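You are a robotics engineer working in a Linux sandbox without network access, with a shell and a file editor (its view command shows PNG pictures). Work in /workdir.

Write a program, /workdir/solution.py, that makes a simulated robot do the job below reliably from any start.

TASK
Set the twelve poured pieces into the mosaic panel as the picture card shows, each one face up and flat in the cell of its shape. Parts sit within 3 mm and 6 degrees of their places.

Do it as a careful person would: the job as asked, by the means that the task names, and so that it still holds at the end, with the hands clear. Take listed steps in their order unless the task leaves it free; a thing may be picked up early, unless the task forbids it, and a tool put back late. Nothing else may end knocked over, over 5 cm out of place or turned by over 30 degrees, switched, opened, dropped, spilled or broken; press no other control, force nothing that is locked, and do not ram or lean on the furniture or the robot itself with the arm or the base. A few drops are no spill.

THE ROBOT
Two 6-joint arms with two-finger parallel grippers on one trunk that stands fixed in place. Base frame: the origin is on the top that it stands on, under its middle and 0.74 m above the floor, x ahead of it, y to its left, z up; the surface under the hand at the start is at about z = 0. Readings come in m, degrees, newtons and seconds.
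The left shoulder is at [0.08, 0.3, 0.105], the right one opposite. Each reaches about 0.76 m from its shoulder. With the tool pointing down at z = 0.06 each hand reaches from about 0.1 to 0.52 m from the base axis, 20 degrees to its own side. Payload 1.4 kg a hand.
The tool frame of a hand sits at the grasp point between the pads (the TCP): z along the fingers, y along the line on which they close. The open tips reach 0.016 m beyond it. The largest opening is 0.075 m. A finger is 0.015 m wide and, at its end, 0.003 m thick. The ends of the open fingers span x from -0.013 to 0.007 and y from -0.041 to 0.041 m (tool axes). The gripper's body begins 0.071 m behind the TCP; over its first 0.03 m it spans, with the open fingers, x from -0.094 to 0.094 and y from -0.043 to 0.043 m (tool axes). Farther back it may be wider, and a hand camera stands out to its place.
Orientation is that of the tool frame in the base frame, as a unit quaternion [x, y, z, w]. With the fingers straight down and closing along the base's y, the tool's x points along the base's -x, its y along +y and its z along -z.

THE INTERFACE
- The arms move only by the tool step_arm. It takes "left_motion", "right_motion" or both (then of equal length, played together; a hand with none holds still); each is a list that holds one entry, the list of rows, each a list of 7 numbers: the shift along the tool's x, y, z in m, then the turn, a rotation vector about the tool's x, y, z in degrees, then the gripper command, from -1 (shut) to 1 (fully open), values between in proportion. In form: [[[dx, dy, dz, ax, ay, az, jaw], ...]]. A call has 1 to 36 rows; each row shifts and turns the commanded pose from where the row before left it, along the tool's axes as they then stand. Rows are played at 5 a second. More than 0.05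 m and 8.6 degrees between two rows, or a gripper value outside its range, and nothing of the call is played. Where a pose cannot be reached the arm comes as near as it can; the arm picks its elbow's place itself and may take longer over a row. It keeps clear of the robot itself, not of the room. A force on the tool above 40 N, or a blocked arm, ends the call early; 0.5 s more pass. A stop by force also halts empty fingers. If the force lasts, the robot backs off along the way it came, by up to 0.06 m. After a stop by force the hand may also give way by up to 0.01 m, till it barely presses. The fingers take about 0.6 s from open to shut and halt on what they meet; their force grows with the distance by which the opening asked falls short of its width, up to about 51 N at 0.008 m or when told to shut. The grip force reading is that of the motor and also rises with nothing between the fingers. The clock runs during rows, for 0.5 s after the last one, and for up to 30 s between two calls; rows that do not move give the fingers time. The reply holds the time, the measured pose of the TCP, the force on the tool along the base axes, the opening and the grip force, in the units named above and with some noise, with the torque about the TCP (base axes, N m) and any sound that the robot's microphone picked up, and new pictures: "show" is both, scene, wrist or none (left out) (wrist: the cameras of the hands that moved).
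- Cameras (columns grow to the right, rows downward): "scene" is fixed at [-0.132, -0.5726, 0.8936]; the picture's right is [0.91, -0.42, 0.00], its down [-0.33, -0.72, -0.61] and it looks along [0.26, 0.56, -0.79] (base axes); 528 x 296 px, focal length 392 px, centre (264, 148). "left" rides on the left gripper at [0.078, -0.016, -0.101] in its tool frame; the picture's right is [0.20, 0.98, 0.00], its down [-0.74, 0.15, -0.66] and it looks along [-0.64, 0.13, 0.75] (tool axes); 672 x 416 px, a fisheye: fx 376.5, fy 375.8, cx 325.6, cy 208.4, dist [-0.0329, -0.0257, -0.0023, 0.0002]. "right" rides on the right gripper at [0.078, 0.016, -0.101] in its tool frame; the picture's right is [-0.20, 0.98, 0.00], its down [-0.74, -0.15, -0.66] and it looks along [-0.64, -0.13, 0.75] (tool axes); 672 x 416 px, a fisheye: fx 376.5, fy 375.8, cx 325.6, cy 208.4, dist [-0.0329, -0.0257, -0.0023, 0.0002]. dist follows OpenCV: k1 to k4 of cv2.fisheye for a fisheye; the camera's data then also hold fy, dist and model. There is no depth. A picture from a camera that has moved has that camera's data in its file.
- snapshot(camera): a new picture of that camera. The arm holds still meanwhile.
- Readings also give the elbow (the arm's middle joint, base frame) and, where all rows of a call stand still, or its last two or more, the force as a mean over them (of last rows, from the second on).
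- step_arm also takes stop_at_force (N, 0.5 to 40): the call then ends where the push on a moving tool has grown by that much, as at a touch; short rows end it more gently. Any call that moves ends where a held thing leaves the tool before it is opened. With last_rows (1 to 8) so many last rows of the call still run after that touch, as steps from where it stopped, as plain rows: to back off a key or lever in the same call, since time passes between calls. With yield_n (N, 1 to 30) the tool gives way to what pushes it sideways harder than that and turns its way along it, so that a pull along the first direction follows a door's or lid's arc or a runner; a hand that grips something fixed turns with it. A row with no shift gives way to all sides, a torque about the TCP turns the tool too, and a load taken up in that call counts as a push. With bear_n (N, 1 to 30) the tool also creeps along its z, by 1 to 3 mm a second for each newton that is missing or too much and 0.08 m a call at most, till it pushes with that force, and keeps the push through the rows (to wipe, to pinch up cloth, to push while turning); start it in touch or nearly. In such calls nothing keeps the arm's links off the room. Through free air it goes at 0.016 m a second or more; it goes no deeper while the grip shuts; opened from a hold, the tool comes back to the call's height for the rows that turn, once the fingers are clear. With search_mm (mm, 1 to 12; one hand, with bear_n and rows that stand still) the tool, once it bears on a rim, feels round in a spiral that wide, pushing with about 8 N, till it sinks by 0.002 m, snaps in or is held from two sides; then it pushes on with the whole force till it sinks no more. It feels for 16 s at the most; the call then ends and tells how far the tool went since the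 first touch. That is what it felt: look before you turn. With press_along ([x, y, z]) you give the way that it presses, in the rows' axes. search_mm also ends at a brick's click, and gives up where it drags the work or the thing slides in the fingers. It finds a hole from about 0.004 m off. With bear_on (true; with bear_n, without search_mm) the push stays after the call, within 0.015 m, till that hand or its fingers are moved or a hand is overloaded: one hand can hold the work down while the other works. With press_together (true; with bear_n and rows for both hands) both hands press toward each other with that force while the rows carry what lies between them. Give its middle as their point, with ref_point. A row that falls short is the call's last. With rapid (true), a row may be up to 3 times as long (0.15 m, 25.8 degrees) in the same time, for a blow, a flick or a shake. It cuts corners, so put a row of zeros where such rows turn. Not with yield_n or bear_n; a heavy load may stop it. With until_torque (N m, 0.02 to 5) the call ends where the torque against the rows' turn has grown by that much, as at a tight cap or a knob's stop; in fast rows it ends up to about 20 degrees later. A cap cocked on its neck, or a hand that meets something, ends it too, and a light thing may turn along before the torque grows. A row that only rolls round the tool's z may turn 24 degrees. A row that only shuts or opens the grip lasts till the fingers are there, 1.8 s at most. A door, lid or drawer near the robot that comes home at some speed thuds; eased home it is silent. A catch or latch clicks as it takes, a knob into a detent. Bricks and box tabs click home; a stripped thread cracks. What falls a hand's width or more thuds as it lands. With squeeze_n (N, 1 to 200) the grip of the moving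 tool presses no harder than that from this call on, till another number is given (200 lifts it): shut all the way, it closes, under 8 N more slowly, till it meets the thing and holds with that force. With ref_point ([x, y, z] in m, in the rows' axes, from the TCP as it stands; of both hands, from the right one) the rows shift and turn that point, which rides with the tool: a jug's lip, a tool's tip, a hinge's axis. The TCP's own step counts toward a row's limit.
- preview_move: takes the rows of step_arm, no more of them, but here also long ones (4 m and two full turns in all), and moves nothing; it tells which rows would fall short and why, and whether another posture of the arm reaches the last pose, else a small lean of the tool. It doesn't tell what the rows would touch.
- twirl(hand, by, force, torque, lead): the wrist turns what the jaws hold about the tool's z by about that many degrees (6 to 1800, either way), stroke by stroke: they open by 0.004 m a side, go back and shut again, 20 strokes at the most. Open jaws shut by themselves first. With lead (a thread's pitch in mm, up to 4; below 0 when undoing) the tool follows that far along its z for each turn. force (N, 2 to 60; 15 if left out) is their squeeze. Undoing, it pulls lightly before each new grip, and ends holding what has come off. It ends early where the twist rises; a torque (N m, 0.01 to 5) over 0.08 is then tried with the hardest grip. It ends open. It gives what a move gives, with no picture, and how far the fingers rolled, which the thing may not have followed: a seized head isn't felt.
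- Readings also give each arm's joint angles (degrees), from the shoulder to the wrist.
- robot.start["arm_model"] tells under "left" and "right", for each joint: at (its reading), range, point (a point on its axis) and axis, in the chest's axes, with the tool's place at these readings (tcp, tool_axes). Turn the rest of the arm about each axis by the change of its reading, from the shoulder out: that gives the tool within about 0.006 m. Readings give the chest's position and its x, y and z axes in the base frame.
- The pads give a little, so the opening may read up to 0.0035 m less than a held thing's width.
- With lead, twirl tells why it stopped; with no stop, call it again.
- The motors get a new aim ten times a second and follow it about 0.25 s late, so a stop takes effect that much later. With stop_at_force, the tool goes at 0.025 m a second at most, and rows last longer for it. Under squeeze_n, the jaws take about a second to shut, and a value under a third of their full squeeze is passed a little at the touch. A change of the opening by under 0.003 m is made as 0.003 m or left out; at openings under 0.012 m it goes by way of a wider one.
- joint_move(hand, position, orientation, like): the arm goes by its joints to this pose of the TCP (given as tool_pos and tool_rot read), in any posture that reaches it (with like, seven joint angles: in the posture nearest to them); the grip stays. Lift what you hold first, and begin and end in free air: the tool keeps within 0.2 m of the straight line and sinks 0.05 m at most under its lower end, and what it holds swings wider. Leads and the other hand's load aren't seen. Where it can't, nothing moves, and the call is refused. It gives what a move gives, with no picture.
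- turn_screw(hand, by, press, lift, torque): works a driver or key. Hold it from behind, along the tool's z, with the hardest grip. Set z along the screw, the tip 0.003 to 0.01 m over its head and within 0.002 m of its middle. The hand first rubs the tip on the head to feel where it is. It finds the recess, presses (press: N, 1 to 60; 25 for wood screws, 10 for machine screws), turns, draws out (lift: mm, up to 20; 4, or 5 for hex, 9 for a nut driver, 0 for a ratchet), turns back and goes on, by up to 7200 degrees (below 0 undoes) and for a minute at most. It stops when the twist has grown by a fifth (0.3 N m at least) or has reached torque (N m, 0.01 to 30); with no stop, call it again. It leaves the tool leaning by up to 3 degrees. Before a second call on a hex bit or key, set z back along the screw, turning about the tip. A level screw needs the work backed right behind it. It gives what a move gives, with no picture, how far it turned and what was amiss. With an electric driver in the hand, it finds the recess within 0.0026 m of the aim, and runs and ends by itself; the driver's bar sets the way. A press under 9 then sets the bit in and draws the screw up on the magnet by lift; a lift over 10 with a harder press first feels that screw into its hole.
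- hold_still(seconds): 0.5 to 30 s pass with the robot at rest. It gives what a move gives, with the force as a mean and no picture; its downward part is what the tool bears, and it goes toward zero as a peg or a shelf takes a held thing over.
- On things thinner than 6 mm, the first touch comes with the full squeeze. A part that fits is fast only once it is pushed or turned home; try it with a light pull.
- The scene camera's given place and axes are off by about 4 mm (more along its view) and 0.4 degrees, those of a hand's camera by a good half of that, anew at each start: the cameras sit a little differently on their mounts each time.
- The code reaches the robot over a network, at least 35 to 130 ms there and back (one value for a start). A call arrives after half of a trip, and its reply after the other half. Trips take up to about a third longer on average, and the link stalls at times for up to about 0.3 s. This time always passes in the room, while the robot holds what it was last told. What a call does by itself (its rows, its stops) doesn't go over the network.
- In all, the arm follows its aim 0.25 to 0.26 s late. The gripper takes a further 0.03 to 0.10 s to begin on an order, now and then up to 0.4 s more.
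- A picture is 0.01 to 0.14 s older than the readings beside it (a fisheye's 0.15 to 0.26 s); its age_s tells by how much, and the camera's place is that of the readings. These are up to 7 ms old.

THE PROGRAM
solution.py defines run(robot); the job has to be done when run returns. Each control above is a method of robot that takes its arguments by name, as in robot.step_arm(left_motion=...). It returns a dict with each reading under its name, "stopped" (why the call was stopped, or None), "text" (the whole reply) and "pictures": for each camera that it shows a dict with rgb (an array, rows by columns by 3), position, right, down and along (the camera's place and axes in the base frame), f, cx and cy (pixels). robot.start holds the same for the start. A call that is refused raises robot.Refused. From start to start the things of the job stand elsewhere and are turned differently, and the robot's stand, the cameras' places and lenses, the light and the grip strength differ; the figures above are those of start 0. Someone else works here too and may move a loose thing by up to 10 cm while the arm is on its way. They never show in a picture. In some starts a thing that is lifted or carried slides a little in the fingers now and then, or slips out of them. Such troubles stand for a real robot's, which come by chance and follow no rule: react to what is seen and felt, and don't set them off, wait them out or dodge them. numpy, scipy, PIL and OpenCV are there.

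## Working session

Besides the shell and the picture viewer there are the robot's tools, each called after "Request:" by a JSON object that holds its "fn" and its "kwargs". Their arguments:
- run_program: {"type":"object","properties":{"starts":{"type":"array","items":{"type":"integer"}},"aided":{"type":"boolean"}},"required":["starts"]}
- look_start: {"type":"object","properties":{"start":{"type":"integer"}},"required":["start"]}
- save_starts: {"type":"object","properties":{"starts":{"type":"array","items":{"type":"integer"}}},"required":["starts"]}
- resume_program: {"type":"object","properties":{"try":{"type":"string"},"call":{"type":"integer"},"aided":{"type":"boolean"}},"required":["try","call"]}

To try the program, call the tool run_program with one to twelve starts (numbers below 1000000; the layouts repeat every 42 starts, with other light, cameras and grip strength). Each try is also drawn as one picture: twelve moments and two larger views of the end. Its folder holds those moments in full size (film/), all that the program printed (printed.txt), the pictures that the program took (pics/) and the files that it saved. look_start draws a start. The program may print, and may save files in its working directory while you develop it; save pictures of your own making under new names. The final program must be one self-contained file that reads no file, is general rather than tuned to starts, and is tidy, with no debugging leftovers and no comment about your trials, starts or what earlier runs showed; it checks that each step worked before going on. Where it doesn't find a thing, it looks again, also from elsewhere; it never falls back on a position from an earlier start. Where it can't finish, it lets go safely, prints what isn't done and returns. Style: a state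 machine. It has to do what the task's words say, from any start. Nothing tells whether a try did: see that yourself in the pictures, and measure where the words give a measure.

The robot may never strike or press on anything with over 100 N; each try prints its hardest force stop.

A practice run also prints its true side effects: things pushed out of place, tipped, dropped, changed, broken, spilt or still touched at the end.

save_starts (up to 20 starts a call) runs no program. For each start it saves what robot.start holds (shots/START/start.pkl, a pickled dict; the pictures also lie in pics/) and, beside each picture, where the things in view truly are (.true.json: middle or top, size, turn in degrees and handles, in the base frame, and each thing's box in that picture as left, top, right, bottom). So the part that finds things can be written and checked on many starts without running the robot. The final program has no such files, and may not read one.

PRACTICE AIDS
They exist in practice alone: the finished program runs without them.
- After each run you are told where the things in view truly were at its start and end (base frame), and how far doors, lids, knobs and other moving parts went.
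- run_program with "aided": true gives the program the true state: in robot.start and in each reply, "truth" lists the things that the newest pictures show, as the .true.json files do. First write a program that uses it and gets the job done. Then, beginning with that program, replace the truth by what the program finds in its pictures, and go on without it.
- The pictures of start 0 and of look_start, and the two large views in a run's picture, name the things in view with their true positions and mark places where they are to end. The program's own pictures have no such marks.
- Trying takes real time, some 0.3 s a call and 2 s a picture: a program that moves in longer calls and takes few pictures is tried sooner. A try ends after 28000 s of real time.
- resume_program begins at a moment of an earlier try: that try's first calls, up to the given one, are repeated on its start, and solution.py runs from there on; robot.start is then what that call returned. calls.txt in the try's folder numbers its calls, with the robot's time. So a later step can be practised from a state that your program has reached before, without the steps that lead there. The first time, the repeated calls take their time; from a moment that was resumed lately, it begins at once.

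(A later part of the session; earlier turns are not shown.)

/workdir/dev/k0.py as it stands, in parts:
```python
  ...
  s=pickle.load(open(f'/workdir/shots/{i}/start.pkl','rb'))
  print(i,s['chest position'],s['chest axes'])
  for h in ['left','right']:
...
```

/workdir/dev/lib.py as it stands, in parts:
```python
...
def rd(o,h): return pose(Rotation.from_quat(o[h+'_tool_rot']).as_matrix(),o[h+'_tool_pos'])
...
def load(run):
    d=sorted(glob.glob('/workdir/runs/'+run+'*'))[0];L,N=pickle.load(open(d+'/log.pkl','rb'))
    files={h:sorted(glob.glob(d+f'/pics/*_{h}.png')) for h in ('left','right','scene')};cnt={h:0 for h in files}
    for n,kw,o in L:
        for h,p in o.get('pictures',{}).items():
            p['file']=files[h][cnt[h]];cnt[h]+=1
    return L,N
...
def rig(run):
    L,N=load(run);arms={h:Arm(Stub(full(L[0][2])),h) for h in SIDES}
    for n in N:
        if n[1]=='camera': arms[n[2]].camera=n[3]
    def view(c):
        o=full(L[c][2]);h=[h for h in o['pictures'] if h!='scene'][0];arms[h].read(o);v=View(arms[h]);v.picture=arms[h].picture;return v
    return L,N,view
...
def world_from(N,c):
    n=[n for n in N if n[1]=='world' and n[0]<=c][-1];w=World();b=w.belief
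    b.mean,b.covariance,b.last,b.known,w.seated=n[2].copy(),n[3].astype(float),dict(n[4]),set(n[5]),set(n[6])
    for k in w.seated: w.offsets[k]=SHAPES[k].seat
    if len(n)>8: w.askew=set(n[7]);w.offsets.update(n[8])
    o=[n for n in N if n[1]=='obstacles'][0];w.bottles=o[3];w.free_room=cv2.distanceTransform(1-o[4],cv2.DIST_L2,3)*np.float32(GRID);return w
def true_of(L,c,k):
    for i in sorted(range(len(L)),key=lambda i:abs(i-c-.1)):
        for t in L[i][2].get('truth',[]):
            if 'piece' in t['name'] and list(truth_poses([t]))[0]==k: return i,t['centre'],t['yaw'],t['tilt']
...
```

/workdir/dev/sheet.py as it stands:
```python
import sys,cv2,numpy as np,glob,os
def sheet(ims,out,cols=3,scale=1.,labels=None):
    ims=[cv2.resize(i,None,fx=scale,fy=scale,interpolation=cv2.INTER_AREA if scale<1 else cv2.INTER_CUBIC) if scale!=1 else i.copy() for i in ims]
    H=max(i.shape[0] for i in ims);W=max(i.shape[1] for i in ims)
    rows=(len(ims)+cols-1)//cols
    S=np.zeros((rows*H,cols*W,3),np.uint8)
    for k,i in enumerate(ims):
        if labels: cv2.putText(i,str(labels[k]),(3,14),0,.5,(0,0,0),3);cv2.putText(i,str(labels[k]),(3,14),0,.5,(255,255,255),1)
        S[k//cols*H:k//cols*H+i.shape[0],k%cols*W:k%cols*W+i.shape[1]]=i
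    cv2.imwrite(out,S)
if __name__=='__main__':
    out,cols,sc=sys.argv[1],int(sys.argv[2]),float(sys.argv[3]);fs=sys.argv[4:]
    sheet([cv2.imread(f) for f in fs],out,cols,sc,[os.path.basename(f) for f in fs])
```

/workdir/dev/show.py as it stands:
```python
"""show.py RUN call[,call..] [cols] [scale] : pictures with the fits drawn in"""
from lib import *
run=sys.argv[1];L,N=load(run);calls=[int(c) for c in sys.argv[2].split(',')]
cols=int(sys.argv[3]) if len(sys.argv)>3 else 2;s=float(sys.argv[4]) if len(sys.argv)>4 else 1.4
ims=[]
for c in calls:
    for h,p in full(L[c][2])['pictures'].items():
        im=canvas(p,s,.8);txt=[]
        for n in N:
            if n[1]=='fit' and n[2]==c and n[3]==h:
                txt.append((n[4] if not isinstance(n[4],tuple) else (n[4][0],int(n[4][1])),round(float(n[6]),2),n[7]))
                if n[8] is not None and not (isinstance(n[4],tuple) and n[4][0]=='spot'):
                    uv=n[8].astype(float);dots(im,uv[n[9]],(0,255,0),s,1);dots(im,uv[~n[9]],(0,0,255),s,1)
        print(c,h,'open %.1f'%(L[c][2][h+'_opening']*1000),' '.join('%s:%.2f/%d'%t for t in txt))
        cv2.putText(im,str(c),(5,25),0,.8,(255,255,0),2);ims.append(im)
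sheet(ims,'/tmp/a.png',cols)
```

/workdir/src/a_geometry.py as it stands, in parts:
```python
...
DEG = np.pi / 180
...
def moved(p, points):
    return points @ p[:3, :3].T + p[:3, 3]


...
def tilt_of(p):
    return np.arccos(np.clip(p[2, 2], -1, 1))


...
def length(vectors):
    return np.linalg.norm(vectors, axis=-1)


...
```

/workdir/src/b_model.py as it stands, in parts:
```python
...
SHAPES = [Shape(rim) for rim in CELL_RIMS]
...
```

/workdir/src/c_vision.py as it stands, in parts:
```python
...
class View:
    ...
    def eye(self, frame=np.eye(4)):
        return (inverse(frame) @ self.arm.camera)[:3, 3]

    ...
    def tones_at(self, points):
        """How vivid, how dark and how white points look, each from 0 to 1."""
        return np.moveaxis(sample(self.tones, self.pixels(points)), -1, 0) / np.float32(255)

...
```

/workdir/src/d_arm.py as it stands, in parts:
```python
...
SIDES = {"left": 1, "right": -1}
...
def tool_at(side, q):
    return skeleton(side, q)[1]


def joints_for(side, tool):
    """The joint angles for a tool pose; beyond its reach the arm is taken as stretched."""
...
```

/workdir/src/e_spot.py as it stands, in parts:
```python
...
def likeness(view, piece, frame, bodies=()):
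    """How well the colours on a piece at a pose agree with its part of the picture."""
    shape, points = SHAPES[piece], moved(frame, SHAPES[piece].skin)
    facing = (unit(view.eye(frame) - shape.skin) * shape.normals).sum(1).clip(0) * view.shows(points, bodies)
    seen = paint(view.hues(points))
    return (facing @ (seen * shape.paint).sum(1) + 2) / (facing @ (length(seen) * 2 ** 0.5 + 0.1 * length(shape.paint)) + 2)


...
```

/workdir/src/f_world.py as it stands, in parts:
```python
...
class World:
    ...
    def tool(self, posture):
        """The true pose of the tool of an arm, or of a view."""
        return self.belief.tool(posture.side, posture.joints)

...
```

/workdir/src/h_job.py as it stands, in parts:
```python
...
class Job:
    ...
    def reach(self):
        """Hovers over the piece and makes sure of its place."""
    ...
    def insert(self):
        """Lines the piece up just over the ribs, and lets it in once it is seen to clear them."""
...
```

```bash
cd /workdir/dev; python show.py 016_start17 237,242,251,252 2 1.2; cp /tmp/a.png /tmp/b.png; python show.py 016_start11 301,308,313 2 1.2; python - <<'E'
from lib import *
L,N=load('016_start10')
for c in range(354,362): print(c,L[c][0],L[c][2]['text'][:330].replace('\n',' | '))
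L,N=load('016_start16')
for c in range(275,279): print(c,L[c][0],L[c][2]['text'][:330].replace('\n',' | '))
for n in N:
    if n[1]=='move' and 273<=n[0]<=278: print(n[0],n[3]/DEG,n[4]/DEG,n[5]/DEG,n[6]/DEG)
E
```

```text
237 left open 73.6 9:0.60/164
242 left open 73.6 9:0.61/168
252 left open 73.6 9:0.63/166
301 left open 73.9 13:0.99/277 5:0.61/170
308 left open 73.9 13:0.92/273 5:0.55/170
354 step_arm time_s: 868.0 | left_tool_pos: [0.3102, 0.1648, 0.0501] | left_tool_rot: [0.025, 0.997, 0.01, -0.077] | left_ft_force: [-0.7, 0.9, 13.1] | left_mean force: [-0.16, 2.3, 12.54] | left_torque: [-0.04, 0.34, -0.02] | left_opening: 0.0493 | left_grip_force: 56.6 | left_joint angles: [23.9, 21.7, 0.0, 98.0, 68.9, 87.6, 20.8] | left_elbow: [0.168, 0.25
355 step_arm time_s: 869.5 | left_tool_pos: [0.3107, 0.1639, 0.0506] | left_tool_rot: [0.028, 0.997, 0.006, -0.076] | left_ft_force: [-1.0, 3.1, 11.3] | left_mean force: [-0.25, 3.13, 12.08] | left_torque: [-0.01, 0.31, -0.01] | left_opening: 0.0493 | left_grip_force: 55.7 | left_joint angles: [23.9, 21.6, 0.0, 98.1, 68.6, 87.4, 20.4] | left_elbow: [0.1667, 0
356 step_arm time_s: 871.0 | left_tool_pos: [0.3119, 0.1628, 0.0513] | left_tool_rot: [0.029, 0.997, -0.002, -0.068] | left_ft_force: [-2.4, 4.8, 10.8] | left_mean force: [-1.12, 4.8, 10.47] | left_torque: [-0.02, 0.24, -0.01] | left_opening: 0.0493 | left_grip_force: 56.4 | left_joint angles: [23.8, 20.8, 0.0, 98.6, 67.7, 86.9, 20.2] | left_elbow: [0.1639, 0
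357 step_arm time_s: 876.4 | left_tool_pos: [0.0096, -0.1646, 0.0606] | left_tool_rot: [0.871, 0.48, -0.079, 0.065] | left_ft_force: [0.5, 2.3, -1.0] | left_mean force: [-0.22, 3.03, -1.16] | left_torque: [0.0, 0.0, 0.02] | left_opening: 0.0493 | left_grip_force: 55.7 | left_joint angles: [97.4, 45.0, 0.0, 55.8, 67.8, 87.2, -24.6] | left_elbow: [0.033, 0.095,
358 step_arm time_s: 877.2 | left_tool_pos: [0.0085, -0.174, 0.0613] | left_tool_rot: [0.869, 0.48, -0.089, 0.076] | left_ft_force: [0.4, 4.3, -1.9] | left_torque: [-0.01, -0.03, -0.04] | left_opening: 0.0493 | left_grip_force: 56.8 | left_joint angles: [97.4, 45.8, 0.0, 54.4, 66.7, 87.0, -24.5] | left_elbow: [0.0331, 0.0928, 0.289] | left hand out of reach, 
359 step_arm time_s: 878.0 | left_tool_pos: [0.0083, -0.175, 0.0619] | left_tool_rot: [0.869, 0.479, -0.09, 0.078] | left_ft_force: [0.6, 1.1, -1.5] | left_torque: [0.01, -0.04, 0.04] | left_opening: 0.0493 | left_grip_force: 56.2 | left_joint angles: [97.4, 45.8, 0.0, 54.1, 66.7, 87.0, -24.5] | left_elbow: [0.0329, 0.0919, 0.2891] | left hand out of reach, a
360 step_arm time_s: 878.8 | left_tool_pos: [0.0083, -0.175, 0.0619] | left_tool_rot: [0.869, 0.479, -0.09, 0.078] | left_ft_force: [1.0, 1.8, -0.9] | left_torque: [-0.03, -0.02, -0.02] | left_opening: 0.0493 | left_grip_force: 56.1 | left_joint angles: [97.4, 45.8, 0.0, 54.1, 66.7, 87.0, -24.5] | left_elbow: [0.0329, 0.0919, 0.2891] | left hand out of reach,
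361 step_arm time_s: 879.6 | left_tool_pos: [0.0083, -0.175, 0.0619] | left_tool_rot: [0.869, 0.479, -0.09, 0.078] | left_ft_force: [0.2, 0.9, 0.1] | left_torque: [-0.03, -0.03, 0.01] | left_opening: 0.0493 | left_grip_force: 56.1 | left_joint angles: [97.4, 45.8, 0.0, 54.1, 66.7, 87.0, -24.5] | left_elbow: [0.0329, 0.0919, 0.2891] | left hand out of reach, a
275 step_arm time_s: 944.9 | left_tool_pos: [0.222, 0.4154, 0.1664] | left_tool_rot: [-0.299, 0.954, 0.001, 0.0] | left_ft_force: [-0.3, 0.3, -0.4] | left_mean force: [0.41, 0.0, 0.03] | left_torque: [0.0, 0.01, 0.02] | left_opening: 0.0467 | left_grip_force: 0.0 | left_joint angles: [-35.3, -5.8, 0.0, 100.6, 85.1, 90.1, -0.5] | left_elbow: [0.0548, 0.2959, 0
276 step_arm time_s: 947.2 | left_tool_pos: [0.2219, 0.4154, 0.1664] | left_tool_rot: [-0.299, 0.954, 0.001, 0.0] | left_ft_force: [-0.1, -0.4, -0.1] | left_mean force: [0.42, 0.51, 0.64] | left_torque: [0.03, 0.0, -0.01] | left_opening: 0.0467 | left_grip_force: 0.0 | left_joint angles: [-35.3, -5.8, 0.0, 100.6, 85.1, 90.1, -0.5] | left_elbow: [0.0548, 0.295
277 step_arm time_s: 949.0 | left_tool_pos: [0.2219, 0.4154, 0.1664] | left_tool_rot: [-0.299, 0.954, 0.001, 0.0] | left_ft_force: [0.8, 0.6, 0.0] | left_mean force: [-0.04, 0.27, 0.0] | left_torque: [0.02, 0.01, 0.03] | left_opening: 0.0467 | left_grip_force: 0.1 | left_joint angles: [-35.3, -5.8, 0.0, 100.6, 85.1, 90.1, -0.5] | left_elbow: [0.0548, 0.2959, 
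278 step_arm time_s: 950.3 | left_tool_pos: [0.2219, 0.4154, 0.1664] | left_tool_rot: [-0.299, 0.954, 0.001, 0.0] | left_ft_force: [0.2, 0.0, -0.1] | left_mean force: [0.45, 0.11, -0.13] | left_torque: [-0.01, -0.01, -0.02] | left_opening: 0.0467 | left_grip_force: 0.1 | left_joint angles: [-35.3, -5.8, 0.0, 100.6, 85.1, 90.1, -0.5] | left_elbow: [0.0548, 0.2
273 [  8.17  13.25  95.53  70.47  88.78 -67.86] [-35.  -5. 100.  85.  90.   0.] [-35.37  -5.15 100.08  85.48  90.21  -0.24] [-0.22  0.18 -0.14  0.21 -0.09 -0.51]
275 [-34.38  -6.01 100.96  85.09  90.25   0.79] [  3.32  -3.3  133.56  76.84 121.61 -46.03] [  3.1   -2.78 133.32  76.74 121.75 -46.78] [-0.36  0.2  -0.46  0.17 -0.16 -0.48]
276 [  3.35  -1.99 132.9   76.7  121.19 -45.87] [  3.25   8.69 141.36  57.03 121.45 -45.69] [  2.87   8.43 141.52  57.01 121.55 -46.25] [-0.38 -0.59 -0.06  0.25  0.1  -0.57]
277 [  3.35   5.55 139.32  63.88 122.34 -45.84] [  3.35  -1.51 133.1   77.21 122.34 -45.82] [  2.97  -2.43 132.82  77.73 122.44 -46.36] [-0.38 -0.59 -0.06  0.25  0.1  -0.57]
278 [  2.81  -0.24 136.73  70.24 121.61 -46.56] [  2.82  -3.18 133.29  76.64 121.61 -46.55] [  2.44  -4.1  133.01  77.17 121.71 -47.1 ] [-0.38 -0.59 -0.06  0.25  0.1  -0.57]
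```

View /tmp/b.png

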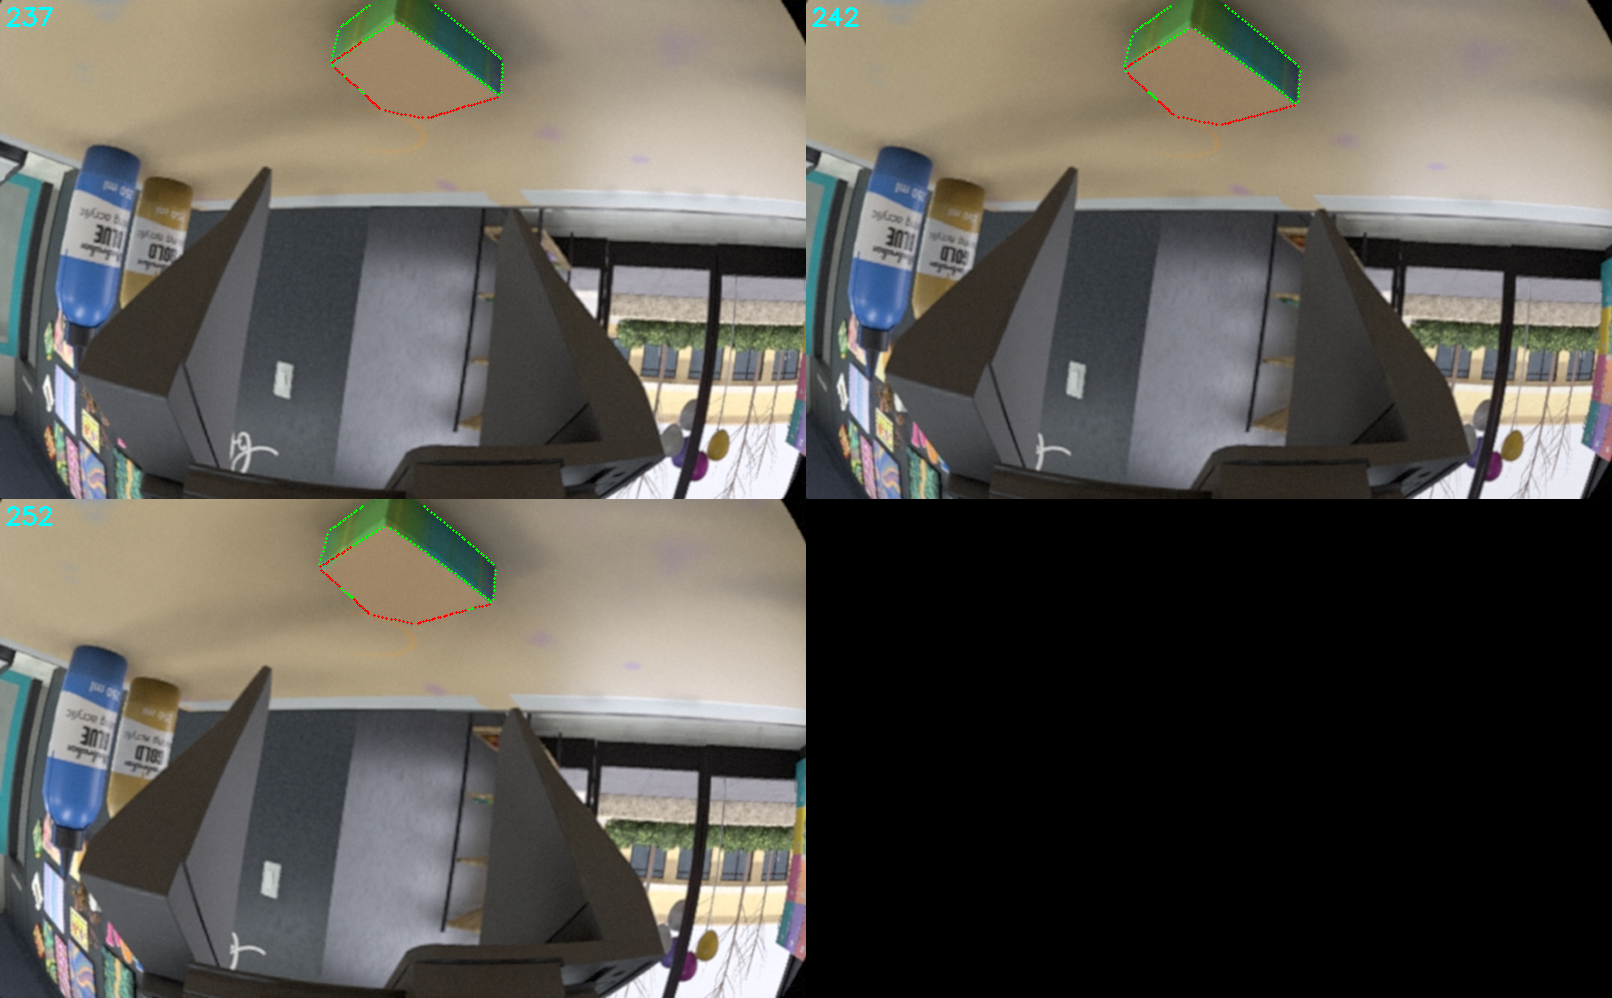

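```bash
cd /workdir/dev; python - <<'E'
from lib import *
L,N=load('016_start10')
for c in (357,358): print(c,L[c][2]['text'].split('left_elbow')[1][:900].replace('\n',' | '))
for n in N:
    if n[1]=='move' and 352<=n[0]<=358: print(n[0],n[3]/DEG,n[4]/DEG,n[5]/DEG,n[6]/DEG)
L,N=load('016_start16')
for c in range(275,280): 
    o=L[c][2];print(c,L[c][0],{k:v for k,v in o.items() if k.startswith('right') and k[6:] in('tool_pos','ft_force','torque','joint angles')},o['text'].split('chest axes')[1][50:400].replace('\n',' | '))
print([t for t in L[275][2]['truth']])
E
python show.py 016_start16 275,276,277,283 2 1.2
```

```text
357 : [0.033, 0.095, 0.2921] | right_tool_pos: [0.2231, -0.4182, 0.1679] | right_tool_rot: [0.301, 0.954, -0.003, 0.0] | right_ft_force: [0.4, -0.4, 0.0] | right_mean force: [0.09, 0.08, 0.32] | right_torque: [0.03, -0.02, -0.01] | right_opening: 0.0747 | right_grip_force: 0.0 | right_joint angles: [-35.5, -5.2, 0.0, 99.8, 85.4, 90.3, -0.6] | right_elbow: [0.0571, -0.298, 0.3682] | left joints allow a turn about the tool's z of: [90.0, -150.0] | chest position: [0.0, 0.0001, 0.1051] | chest axes: [[1.0, 0.0, 0.0], [0.0, 1.0, 0.0], [0.0, 0.0, 1.0]] | stops so far: 1, the hardest at 40 N
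358 : [0.0331, 0.0928, 0.289] | left hand out of reach, approached as far as the arm can: row 1 (row 1: the arm would meet the robot's body; short by 0.004 m and 1.0 degrees) | right_tool_pos: [0.2231, -0.4181, 0.1679] | right_tool_rot: [0.301, 0.954, -0.003, 0.0] | right_ft_force: [-0.4, -0.2, 1.2] | right_torque: [-0.02, 0.0, 0.03] | right_opening: 0.0747 | right_grip_force: 0.1 | right_joint angles: [-35.5, -5.2, 0.0, 99.8, 85.4, 90.3, -0.6] | right_elbow: [0.0571, -0.298, 0.3682] | left joints allow a turn about the tool's z of: [90.0, 0.0] | chest position: [0.0, 0.0001, 0.1051] | chest axes: [[1.0, 0.0, 0.0], [0.0, 1.0, 0.0], [0.0, 0.0, 1.0]] | stops so far: 1, the hardest at 40 N
352 [24.26 20.93 97.69 67.66 85.39 21.02] [23.93 20.88 97.33 67.5  86.17 21.23] [23.83 25.74 99.92 60.41 91.36 21.95] [ 0.06  5.03  2.82 -6.82  4.89  0.45]
353 [23.88 21.82 98.12 68.95 88.38 21.57] [23.86 20.63 97.53 67.17 85.87 20.87] [23.92 24.76 99.65 59.22 89.13 20.85] [ 0.08  4.46  2.34 -7.69  3.56  0.25]
354 [23.85 21.9  97.98 69.03 87.82 20.92] [23.89 20.51 97.6  67.06 85.66 20.82] [24.05 23.88 99.45 57.99 87.75 20.79] [ 0.09  3.7   2.07 -8.8   2.39  0.22]
355 [23.88 21.68 98.08 68.84 87.7  20.84] [23.91 20.45 97.58 67.01 85.59 20.82] [24.05 23.12 99.14 56.87 86.45 21.  ] [ 0.1   3.    1.78 -9.87  1.17  0.21]
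356 [23.86 21.6  98.03 68.71 87.35 20.45] [23.93 20.42 97.54 67.02 85.45 20.92] [24.16 22.4  98.83 55.86 85.26 21.63] [  0.13   2.31   1.51 -10.89   0.11   0.43]
357 [23.72 20.8  98.67 67.68 86.87 20.2 ] [ 97.11  41.76  57.16  77.62  87.65 -25.3 ] [ 97.51  44.17  57.77  66.61  87.14 -24.69] [  0.25   2.08   0.83 -11.29  -0.74   0.87]
358 [ 97.41  45.08  55.64  67.88  87.12 -24.59] [ 97.4   45.94  48.22  74.45  87.14 -24.58] [ 97.65  48.35  48.83  63.43  86.45 -23.69] [  0.25   2.08   0.83 -11.29  -0.74   0.87]
275 step_arm {'right_tool_pos': [0.1819, -0.4062, 0.0908], 'right_ft_force': [-0.3, 0.0, 0.4], 'right_torque': [0.03, 0.03, -0.01], 'right_joint angles': [3.3, -2.0, 0.0, 132.9, 76.7, 121.2, -45.9]} 0]]
276 step_arm {'right_tool_pos': [0.1802, -0.4088, 0.0434], 'right_ft_force': [-1.3, 0.1, 25.3], 'right_torque': [2.61, -1.67, 0.09], 'right_joint angles': [3.3, 5.5, 0.0, 139.3, 63.9, 122.3, -45.8]} 02, 0.0003, 1.0]]
277 step_arm {'right_tool_pos': [0.1801, -0.4086, 0.0686], 'right_ft_force': [0.0, 0.1, -0.2], 'right_torque': [-0.04, -0.01, 0.0], 'right_joint angles': [2.9, -0.2, 0.0, 136.7, 70.3, 121.6, -46.5]} 0]]
278 step_arm {'right_tool_pos': [0.181, -0.4098, 0.0962], 'right_ft_force': [-0.5, -0.3, -0.3], 'right_torque': [-0.04, -0.04, -0.01], 'right_joint angles': [2.4, -3.9, 0.0, 132.8, 77.2, 121.6, -47.1]} 0]]
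279 joint_move {'right_tool_pos': [0.1807, -0.4102, 0.0966], 'right_ft_force': [0.0, 0.1, -0.7], 'right_torque': [-0.03, 0.0, -0.02], 'right_joint angles': [2.2, -4.1, 0.0, 132.8, 77.3, 121.6, -47.3]} 0]]
[{'name': 'mosaic panel', 'centre': [0.331, 0.207, 0.011], 'size': [0.224, 0.174, 0.021], 'yaw': -87.0, 'tilt': 0, 'foot_top_z': [0.0, 0.021]}, {'name': 'poured mosaic piece', 'centre': [0.278, 0.279, 0.022], 'size': [0.046, 0.048, 0.016], 'yaw': -87.0, 'tilt': 0, 'foot_top_z': [0.014, 0.03]}, {'name': 'poured mosaic piece', 'centre': [0.285, 0.235, 0.022], 'size': [0.056, 0.056, 0.016], 'yaw': -87.0, 'tilt': 0, 'foot_top_z': [0.014, 0.03]}, {'name': 'poured mosaic piece', 'centre': [0.493, 0.202, 0.008], 'size': [0.06, 0.04, 0.016], 'yaw': -109.0, 'tilt': 180, 'foot_top_z': [0.0, 0.016]}, {'name': 'poured mosaic piece', 'centre': [0.289, 0.134, 0.022], 'size': [0.053, 0.056, 0.016], 'yaw': -87.0, 'tilt': 0, 'foot_top_z': [0.014, 0.03]}, {'name': 'poured mosaic piece', 'centre': [0.331, 0.28, 0.022], 'size': [0.051, 0.058, 0.016], 'yaw': -87.0, 'tilt': 0, 'foot_top_z': [0.014, 0.03]}, {'name': 'poured mosaic piece', 'centre': [0.273, 0.074, 0.017], 'size': [0.052, 0.055, 0.016], 'yaw': -137.0, 'tilt': 23, 'foot_top_z': [-0.005, 0.039]}, {'name': 'poured mosaic piece', 'centre': [0.324, 0.179, 0.022], 'size': [0.059, 0.052, 0.016], 'yaw': -87.0, 'tilt': 0, 'foot_top_z': [0.014, 0.03]}, {'name': 'poured mosaic piece', 'centre': [0.345, 0.134, 0.022], 'size': [0.049, 0.056, 0.016], 'yaw': -86.0, 'tilt': 0, 'foot_top_z': [0.014, 0.03]}, {'name': 'poured mosaic piece', 'centre': [0.377, 0.288, 0.022], 'size': [0.038, 0.045, 0.016], 'yaw': -88.0, 'tilt': 0, 'foot_top_z': [0.014, 0.03]}, {'name': 'poured mosaic piece', 'centre': [0.379, 0.241, 0.022], 'size': [0.054, 0.048, 0.016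], 'yaw': -87.0, 'tilt': 0, 'foot_top_z': [0.014, 0.03]}, {'name': 'poured mosaic piece', 'centre': [0.181, -0.412, 0.008], 'size': [0.057, 0.055, 0.016], 'yaw': -126.0, 'tilt': 180, 'foot_top_z': [0.0, 0.016]}, {'name': 'poured mosaic piece', 'centre': [0.387, 0.139, 0.022], 'size': [0.057, 0.041, 0.016], 'yaw': -87.0, 'tilt': 0, 'foot_top_z': [0.014, 0.03]}, {'name': 'mold base plate', 'centre': [0.34, -0.52, 0.038], 'size': [0.29, 0.124, 0.075], 'yaw': -90.0, 'tilt': 0, 'foot_top_z': [0.0, 0.075]}, {'name': 'grooved mold wall', 'centre': [0.38, -0.295, 0.02], 'size': [0.28, 0.022, 0.04], 'yaw': 180.0, 'tilt': 0, 'foot_top_z': [0.0, 0.04]}, {'name': 'grooved mold wall', 'centre': [0.38, -0.22, 0.02], 'size': [0.28, 0.022, 0.04], 'yaw': -180.0, 'tilt': 0, 'foot_top_z': [0.0, 0.04]}]
275 right open 72.5 10:0.81/119
276 right open 72.5 
283 right open 74.8 10:0.87/119
```

View /tmp/a.png

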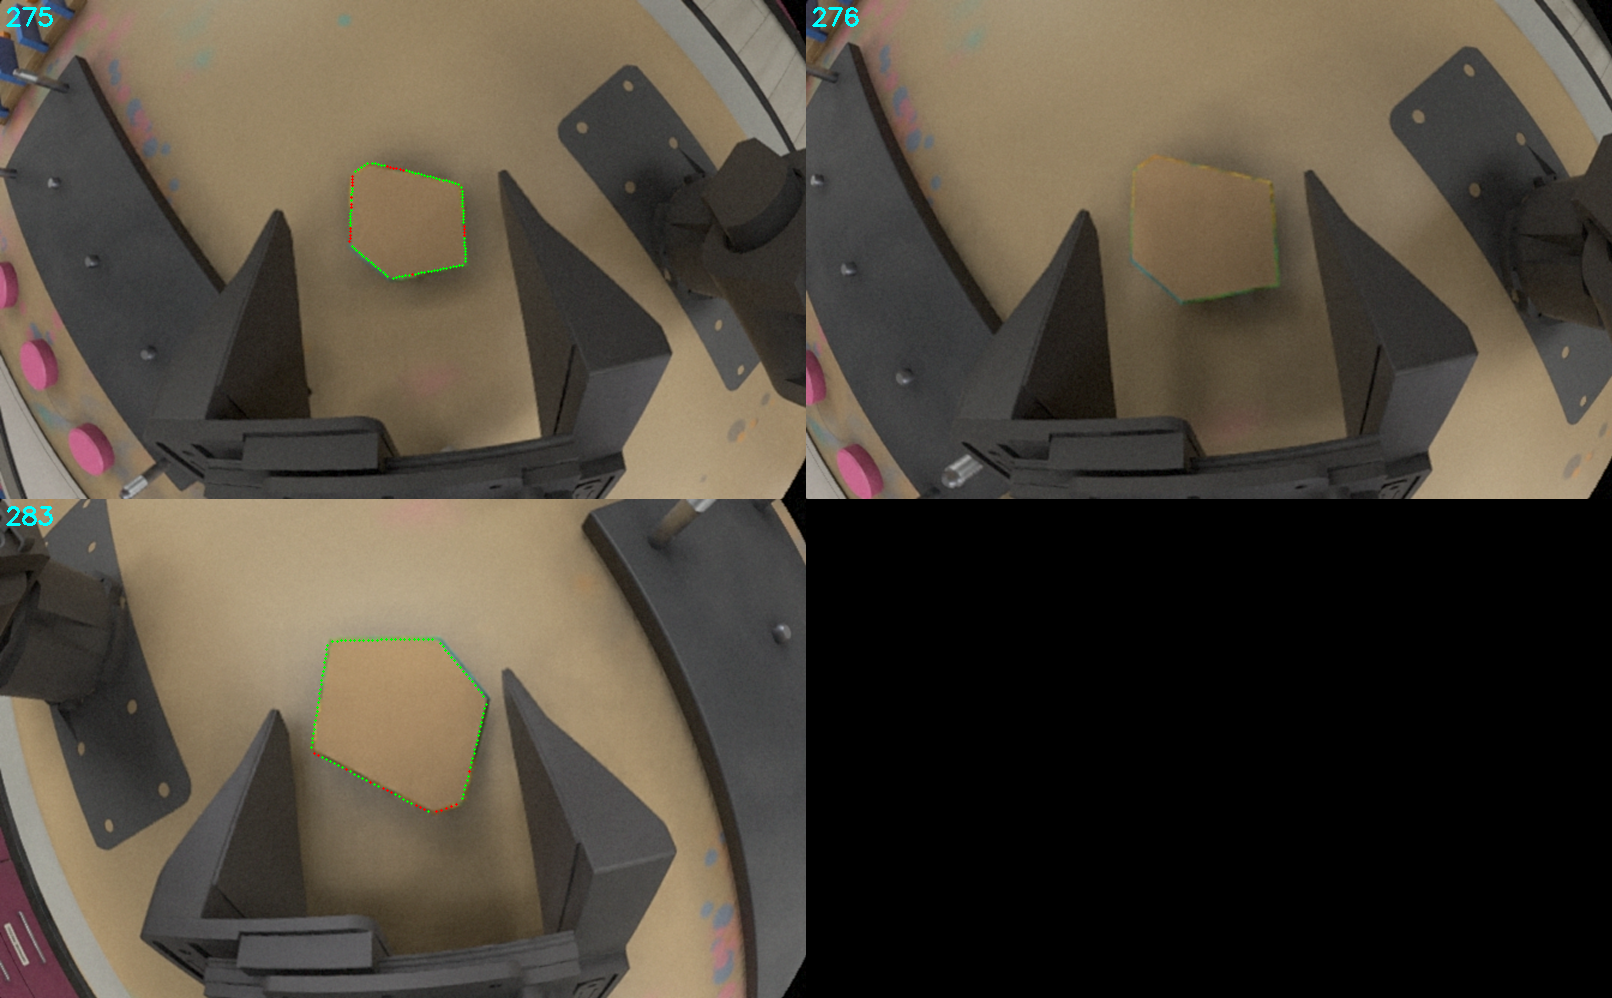

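```bash
cd /workdir/dev; python - <<'E'
from lib import *
import re
L,N=load('016_start10')
for c in (254,255,259,260,358,359,360,361,370): print(c,L[c][0],re.findall(r'out of reach[^\n]*',L[c][2]['text']), np.array(L[c][1].get('left_motion',[[[0]]])[0])[0])
L,N=load('016_start18')
for c in (170,171): print(c,L[c][0],re.findall(r'out of reach[^\n]*',L[c][2]['text']),len(L[c][1].get('left_motion',[[]])[0]),L[c][2]['left_tool_pos'])
S=[];E=[];F=[]
for r in ('015_start12','015_start29','015_start3','015_start31','015_start37','015_start39','015_start4','016_start13','016_start17','016_start18'):
    L,N=load(r)
    m=[n for n in N if n[1]=='move']
    for i,n in enumerate(m):
        if n[7] and (i+1==len(m) or m[i+1][4] is not n[4] and not np.array_equal(m[i+1][4],n[4])):
            o=L[n[0]][2];q=joints_for(SIDES[n[2]],rd(o,n[2]));S.append(n[6]);E.append(n[4]-q);F.append(o[n[2]+'_ft_force'])
S=np.abs(S)/DEG;E=np.abs(E)/DEG
for p in (50,90,99,100): print(p,np.percentile(S,p,0),np.percentile(E,p,0),np.percentile(np.array(F),[100-p,p],0).T.ravel())
E
```

```text
254 step_arm ["out of reach, approached as far as the arm can: row 1 (row 1: the arm would meet the robot's body; short by 0.002 m and 5.0 degrees)"] [0]
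255 step_arm [] [0]
259 step_arm ["out of reach, approached as far as the arm can: row 7 (row 7: the arm would meet the robot's body; short by 0.001 m and 4.0 degrees)"] [0]
260 step_arm [] [0]
358 step_arm ["out of reach, approached as far as the arm can: row 1 (row 1: the arm would meet the robot's body; short by 0.004 m and 1.0 degrees)"] [-0.01  0.    0.   -0.86 -2.52 -0.07 -1.  ]
359 step_arm ["out of reach, approached as far as the arm can: row 1 (row 1: the arm would meet the robot's body; short by 0.014 m and 3.0 degrees)"] [-0.01  0.    0.   -0.86 -2.52 -0.06 -1.  ]
360 step_arm ["out of reach, approached as far as the arm can: row 1 (row 1: the arm would meet the robot's body; short by 0.015 m and 3.0 degrees)"] [-0.01  0.    0.   -0.86 -2.52 -0.06 -1.  ]
361 step_arm ["out of reach, approached as far as the arm can: row 1 (row 1: the arm would meet the robot's body; short by 0.015 m and 3.0 degrees)"] [-0.01  0.    0.   -0.86 -2.52 -0.06 -1.  ]
370 step_arm ["out of reach, approached as far as the arm can: row 1 (row 1: the arm would meet the robot's body; short by 0.015 m and 3.0 degrees)"] [-0.01  0.    0.   -0.85 -2.53 -0.06 -1.  ]
170 step_arm ["out of reach, approached as far as the arm can: row 1 (row 1: the arm would meet the robot's body; short by 0.017 m and 1.0 degrees)"] 6 [0.064, -0.0439, 0.0677]
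171 step_arm [] 2 [0.064, -0.0439, 0.0677]
50 [0.09 0.13 0.2  0.14 0.08 0.12] [0.09 0.15 0.23 0.18 0.1  0.14] [ 0.   0.   0.   0.  -0.2 -0.2]
90 [0.23 0.35 0.57 0.38 0.2  0.33] [0.3  0.45 0.61 0.48 0.28 0.41] [-1.   1.  -0.9  0.8 -1.   0.7]
99 [0.47 0.69 1.1  0.7  0.36 0.57] [0.64 0.82 1.15 0.9  0.46 0.82] [-2.6   2.42 -1.8   2.2  -1.8   1.4 ]
100 [0.8  0.96 1.62 1.27 0.85 1.14] [31.29 22.64 32.65  9.61 24.17 74.49] [-4.7  5.3 -4.6  4.9 -2.9  5.9]
```

```bash
cd /workdir/dev; python - <<'E'
from lib import *
def rows(r):
    L,N=load(r)
    m=[n for n in N if n[1]=='move']
    for i,n in enumerate(m):
        o=L[n[0]][2]
        if n[7] and not o['stopped'] and (i+1==len(m) or not np.array_equal(m[i+1][4],n[4])):
            t=rd(o,n[2]);yield n[0],length((tool_at(SIDES[n[2]],n[4])-t)[:3,3])*1000,length(np.array(o.get(n[2]+'_mean force',[0,0,0]))),length(np.array(o[n[2]+'_ft_force'])),length(np.array(o[n[2]+'_torque']))
for r in ('015_start12','015_start29','015_start3','015_start31','015_start37','015_start39','015_start4','015_start7','016_start13','016_start16','016_start17','016_start18','013_start1','013_start5','013_start6','013_start8','013_start9'):
    A=np.array(list(rows(r)));print(r,np.percentile(A[:,1:],99,0),[tuple(a.round(1).tolist()) for a in A if a[2]>4 or a[1]>9])
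print(np.array([a for a in rows('016_start10') if 72<=a[0]<=80 or 118<a[0]<124]))
E
```

```text
015_start12 [4.29 3.98 4.72 0.07] [(51.0, 2.6, 4.6, 1.6, 0.0), (135.0, 1.5, 4.4, 4.6, 0.2)]
015_start29 [2.8  3.06 4.02 0.07] []
015_start3 [4.23 4.31 4.03 0.08] [(66.0, 2.5, 4.1, 1.8, 0.0), (81.0, 3.2, 4.4, 1.8, 0.0), (135.0, 1.1, 4.7, 1.8, 0.0)]
015_start31 [4.17 3.54 3.89 0.09] [(58.0, 2.4, 4.0, 2.2, 0.0)]
015_start37 [4.8  3.4  4.38 0.08] []
015_start39 [4.26 3.22 3.61 0.08] []
015_start4 [4.12 2.83 2.91 0.07] []
015_start7 [4.42 3.66 2.89 0.08] [(153.0, 1.3, 4.5, 2.1, 0.0), (214.0, 8.8, 10.6, 9.4, 0.2)]
016_start13 [4.77 3.54 2.74 0.07] [(135.0, 5.0, 4.5, 2.3, 0.0)]
016_start16 [6.99 9.21 8.27 1.  ] [(75.0, 7.8, 5.1, 4.9, 0.2), (190.0, 2.4, 4.4, 1.5, 0.0), (276.0, 23.5, 26.0, 25.3, 3.1), (283.0, 4.7, 4.8, 4.2, 0.6), (284.0, 4.6, 6.5, 6.8, 0.7), (285.0, 3.6, 8.2, 7.2, 0.9), (286.0, 3.7, 10.6, 9.7, 1.1), (287.0, 3.7, 11.8, 11.4, 1.4), (288.0, 12.0, 1.1, 0.5, 0.0)]
016_start17 [4.4  3.29 3.99 0.08] []
016_start18 [5.93 5.05 4.39 0.42] [(170.0, 44.1, 0.0, 1.0, 0.0), (177.0, 2.0, 5.3, 3.5, 0.4), (180.0, 2.7, 6.7, 5.9, 0.6), (181.0, 2.9, 6.3, 6.7, 0.6)]
013_start1 [3.03 3.23 4.62 0.07] [(121.0, 2.3, 4.1, 1.1, 0.1)]
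013_start5 [3.75 3.53 3.87 0.08] []
013_start6 [3.26 2.77 3.33 0.07] []
013_start8 [3.55 3.74 4.37 0.07] [(147.0, 1.4, 4.1, 1.3, 0.0)]
013_start9 [3.82 4.52 4.75 0.09] [(56.0, 1.5, 4.1, 0.5, 0.0), (115.0, 3.6, 4.7, 1.9, 0.1), (118.0, 4.2, 4.8, 5.0, 0.0), (125.0, 1.6, 4.3, 1.6, 0.0)]
[[ 72.     1.61   2.88   1.18   0.05]
 [ 73.     1.29   3.18   3.11   0.09]
 [ 74.    13.21  11.4   10.69   0.35]
 [ 75.    12.72  13.9   12.32   0.46]
 [ 76.    11.58  16.05  14.4    0.5 ]
 [ 77.    13.16  18.34  17.23   0.62]
 [ 78.    13.62  20.25  19.6    0.63]
 [ 79.    12.86  22.51  22.06   0.73]
 [ 80.    21.    11.27  12.24   0.14]
 [119.     1.96   3.33   3.39   0.07]
 [120.    11.52  11.21  10.48   0.15]
 [121.    11.71  17.69  16.48   0.18]
 [122.    11.24  21.36  21.11   0.2 ]
 [123.     8.79  24.03  22.92   0.21]]
```

```bash
cd /workdir/dev; awk '$1>=286 && $1<=302' ../runs/016_start16/said.txt | cut -c1-100 | tr '\n' ';'; echo; python show.py 016_start16 289,291,210,248 2 1.2; python - <<'E'
from lib import *
L,N=load('016_start16')
for c in (288,289,290,291): print(c,true_of(L,c,10))
E
```

```text
286   error [ 1.89  0.56 -3.34  0.1  -0.04  0.02] sunk -3.8;287   error [ 1.81  0.65 -3.26 -0.05 -0.1   0.09] sunk -3.6;288   held [-0.32 -0.2   2.88 -1.72 -0.23 -0.4 ];288 lay_down 10;290 inspect 10;291 choose 10;291 check 10;298 choose 10;298   plan 5 1 Grasp cost 5.9 [0.24 0.  ];300 reach 5;301 choose 5;301 check 5;301 finish 5;
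289 right open 58.8 held:0.96/107 13:0.71/618
291 right open 74.8 13:0.74/558 10:0.84/159
210 left open 69.1 12:0.87/197 8:0.89/112 5:0.49/87
248 left open 73.7 12:0.97/306 5:0.45/86
288 (288, [0.181, -0.414, 0.075], -126.0, 179)
289 (289, [0.234, -0.142, 0.097], -89.0, 90)
290 (290, [0.238, -0.146, 0.028], -91.0, 90)
291 (291, [0.24, -0.146, 0.027], -91.0, 90)
```

View /tmp/a.png

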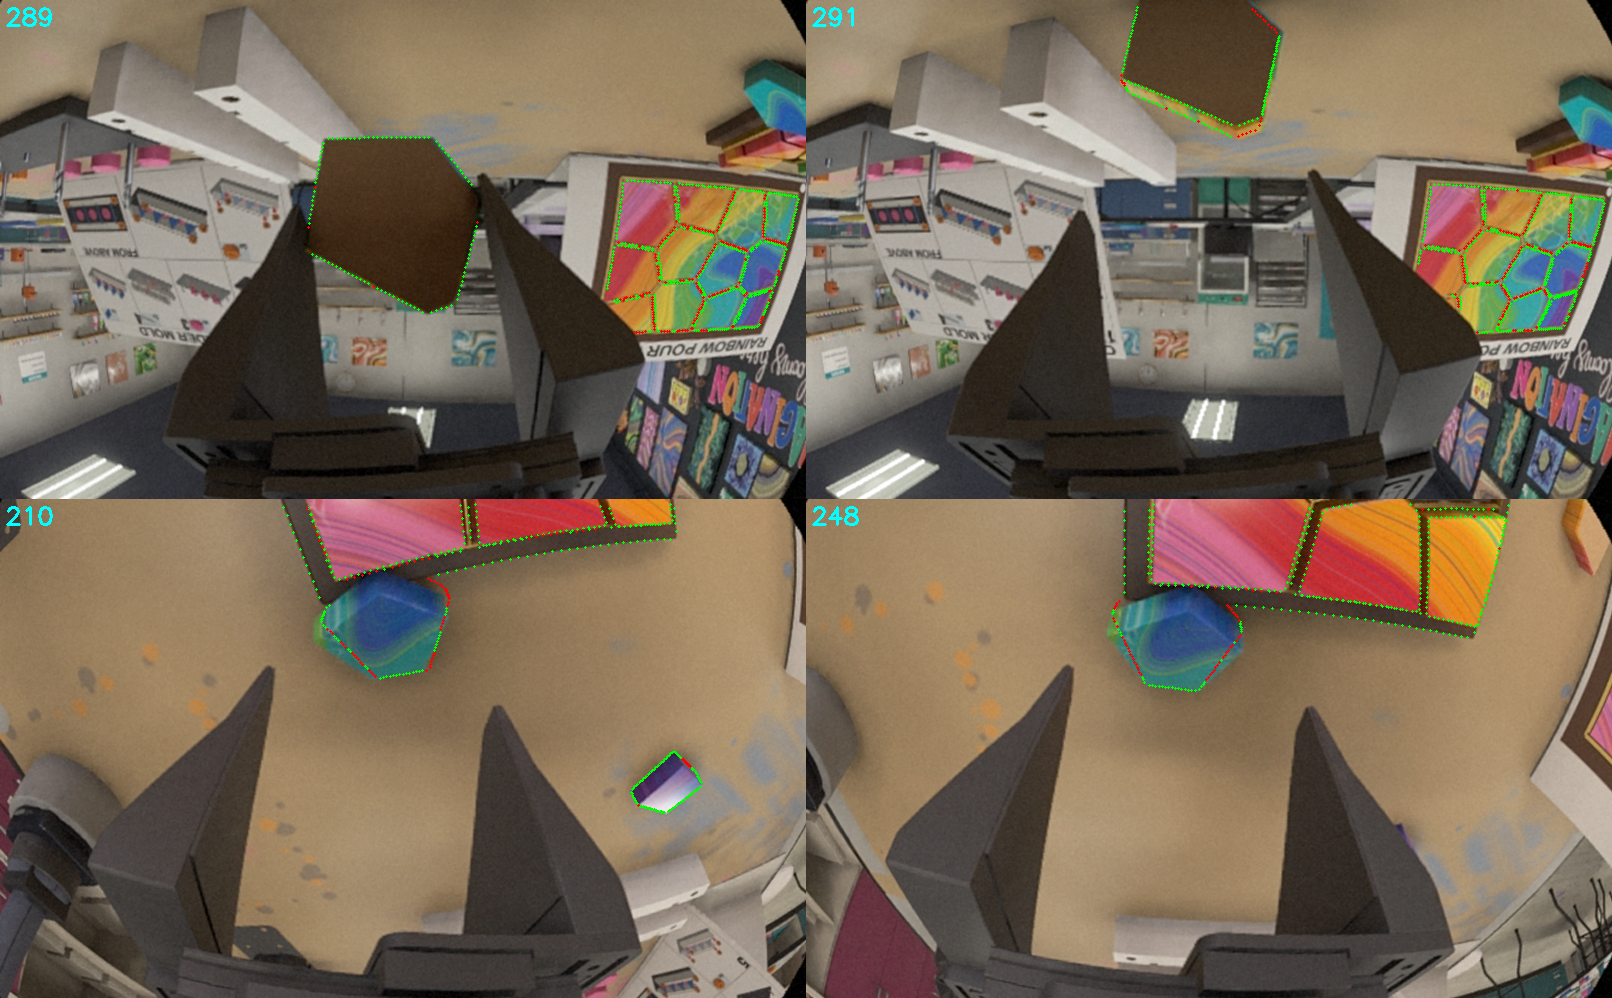

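```bash
cd /workdir/dev; cat > /tmp/s6.py <<'E'
import sys; sys.path.insert(0,'/workdir/dev')
from lib import *
R=[]
for run in ('015_start12','015_start29','015_start3','015_start31','015_start37','015_start39','015_start4','016_start13','016_start17','016_start18'):
    L,N=load(run);first=[n[0] for n in N if n[1]=='world'][0]
    for n in N:
        if n[1]=='fit' and isinstance(n[4],tuple) and n[4][0]=='spot':
            c,h,k=n[2],n[3],n[4][1];w=world_from(N,max(c,first));q=joints_for(SIDES[h],rd(L[c][2],h))
            if c<=first: tool=rd(L[c][2],h)
            else: tool=w.belief.tool(SIDES[h],q)
            pl=tool@n[5];tr=true_of(L,c,k)
            if length(np.array(tr[1][:2])-pl[:2,3])<0.04:
                cam=np.array(L[c][2]['pictures'][h]['position'])
                R.append((c<=first,length(cam-pl[:3,3]),tilt_of(pl)/DEG,pl[2,3]*1000,tr[3],tr[1][2]*1000,n[6],n[7]))
R=np.array(R);flat=(R[:,4]<2)&(R[:,5]<10)
for sv in (1,0):
  for a,b in ((0,.2),(.2,.3),(.3,.4),(.4,1)):
    m=flat&(R[:,0]==sv)&(R[:,1]>=a)&(R[:,1]<b)
    if m.any(): print(sv,a,m.sum(),'tilt',np.percentile(R[m,2],[50,95,99,100]),'z',np.percentile(R[m,3],[0,5,50,95,100]))
print(R[~flat][:30])
# colour of backs
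for run in ('016_start11','016_start16','016_start17','016_start18'):
    L,N,view=rig(run);out=[]
    for n in N:
        if n[1]=='fit' and isinstance(n[4],(int,np.integer)) and n[4]<12 and n[6]>0.55:
            tr=true_of(L,n[2],n[4])
            if tr[3]>80 and n[7]>100:
                w=world_from(N,n[2]);k=n[4]
                rest=w.offsets[k] if k in w.offsets else None
                if rest is None or abs(tilt_of(rest)/DEG-tr[3])>10: continue
                v=view(n[2]);s=SHAPES[k];p=moved(n[5]@rest,s.skin[s.normals[:,2]<0])
                if v.eye(n[5]@rest)[2]<0: out.append('%d:%.2f/%.2f'%(n[2],v.tones_at(p)[0].mean(),likeness(v,k,n[5]@rest)))
    print(run,out[::2])
E
python /tmp/s6.py
```

```text
1 0.3 108 tilt [3.45 7.1  9.21 9.82] z [-19.81 -14.79  -3.5    9.44  17.55]
1 0.4 301 tilt [2.89 5.51 6.42 6.88] z [-34.26 -24.26  -3.93  18.32  35.86]
0 0 172 tilt [0.85 2.05 3.38 4.36] z [-6.   -2.95 -0.14  3.05  5.61]
0 0.2 170 tilt [0.7  2.14 8.02 9.02] z [-18.45  -3.39  -0.36   2.28   5.82]
0 0.3 148 tilt [0.85 1.72 2.65 2.84] z [-7.18 -3.03 -0.82  2.98  4.88]
0 0.4 117 tilt [1.05 3.72 9.19 9.8 ] z [-9.25 -3.34  0.07  3.16  5.42]
[[  0.     0.4    0.84  11.23   0.    24.     0.96 128.  ]
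 [  0.     0.37   2.92   3.26   0.    24.     0.91 128.  ]
 [  0.     0.38   0.81   8.48   0.    24.     0.84 128.  ]
 [  0.     0.17   1.75  15.46   0.    24.     0.85 128.  ]
 [  0.     0.37   1.29  11.29   0.    24.     0.98 128.  ]
 [  0.     0.37   2.63   6.08   0.    24.     0.8  128.  ]
 [  0.     0.38   0.14   8.43   0.    24.     0.84 128.  ]
 [  0.     0.17   1.42  14.38   0.    24.     0.84 128.  ]
 [  0.     0.16   0.77  14.83   0.    24.     0.77 128.  ]
 [  0.     0.44   0.87   7.37   0.    24.     0.78 128.  ]
 [  0.     0.17   0.66  14.05   0.    24.     0.81 126.  ]
 [  0.     0.4    0.77  10.26   0.    24.     0.96 128.  ]
 [  0.     0.37   3.23   2.04   0.    24.     0.95 128.  ]
 [  0.     0.38   0.65   7.63   0.    24.     0.84 128.  ]
 [  0.     0.17   0.72  14.52   0.    24.     0.82 126.  ]
 [  0.     0.37   0.97   9.78   0.    24.     0.96 128.  ]
 [  0.     0.19   0.83  14.06   0.    24.     0.82 128.  ]
 [  0.     0.2    5.1   10.5   19.    16.     0.83 103.  ]
 [  0.     0.21  18.97   7.05  19.    16.     0.99 133.  ]
 [  0.     0.21   4.6    9.55  19.    16.     0.84 134.  ]
 [  0.     0.2    4.96   7.05  21.    16.     0.89 117.  ]
 [  0.     0.2    6.28   9.26  21.    16.     0.94 127.  ]
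 [  0.     0.23  16.89   5.69  18.    15.     1.   133.  ]]
016_start11 ['97:0.00/0.65', '106:0.00/0.76', '113:0.00/0.67', '124:0.00/0.61', '138:0.00/0.69', '148:0.00/0.70', '167:0.00/0.70', '210:0.00/0.78', '221:0.01/0.80', '248:0.00/0.85', '253:0.00/0.85', '260:0.00/0.85', '299:0.00/0.70', '308:0.00/0.87', '316:0.06/0.78', '318:0.07/0.78', '330:0.00/0.82']
016_start16 ['150:0.00/0.68', '152:0.00/0.58', '233:0.00/0.56', '275:0.00/0.89', '282:0.00/0.88', '284:0.00/1.00', '286:0.00/1.00']
016_start17 ['141:0.00/0.82', '183:0.00/0.66', '242:0.00/0.81', '252:0.00/0.82', '257:0.00/0.81', '260:0.00/0.84']
016_start18 ['63:0.01/0.88', '130:0.00/0.64', '173:0.00/1.00', '177:0.00/1.00', '179:0.00/1.00', '181:0.00/1.00']
```

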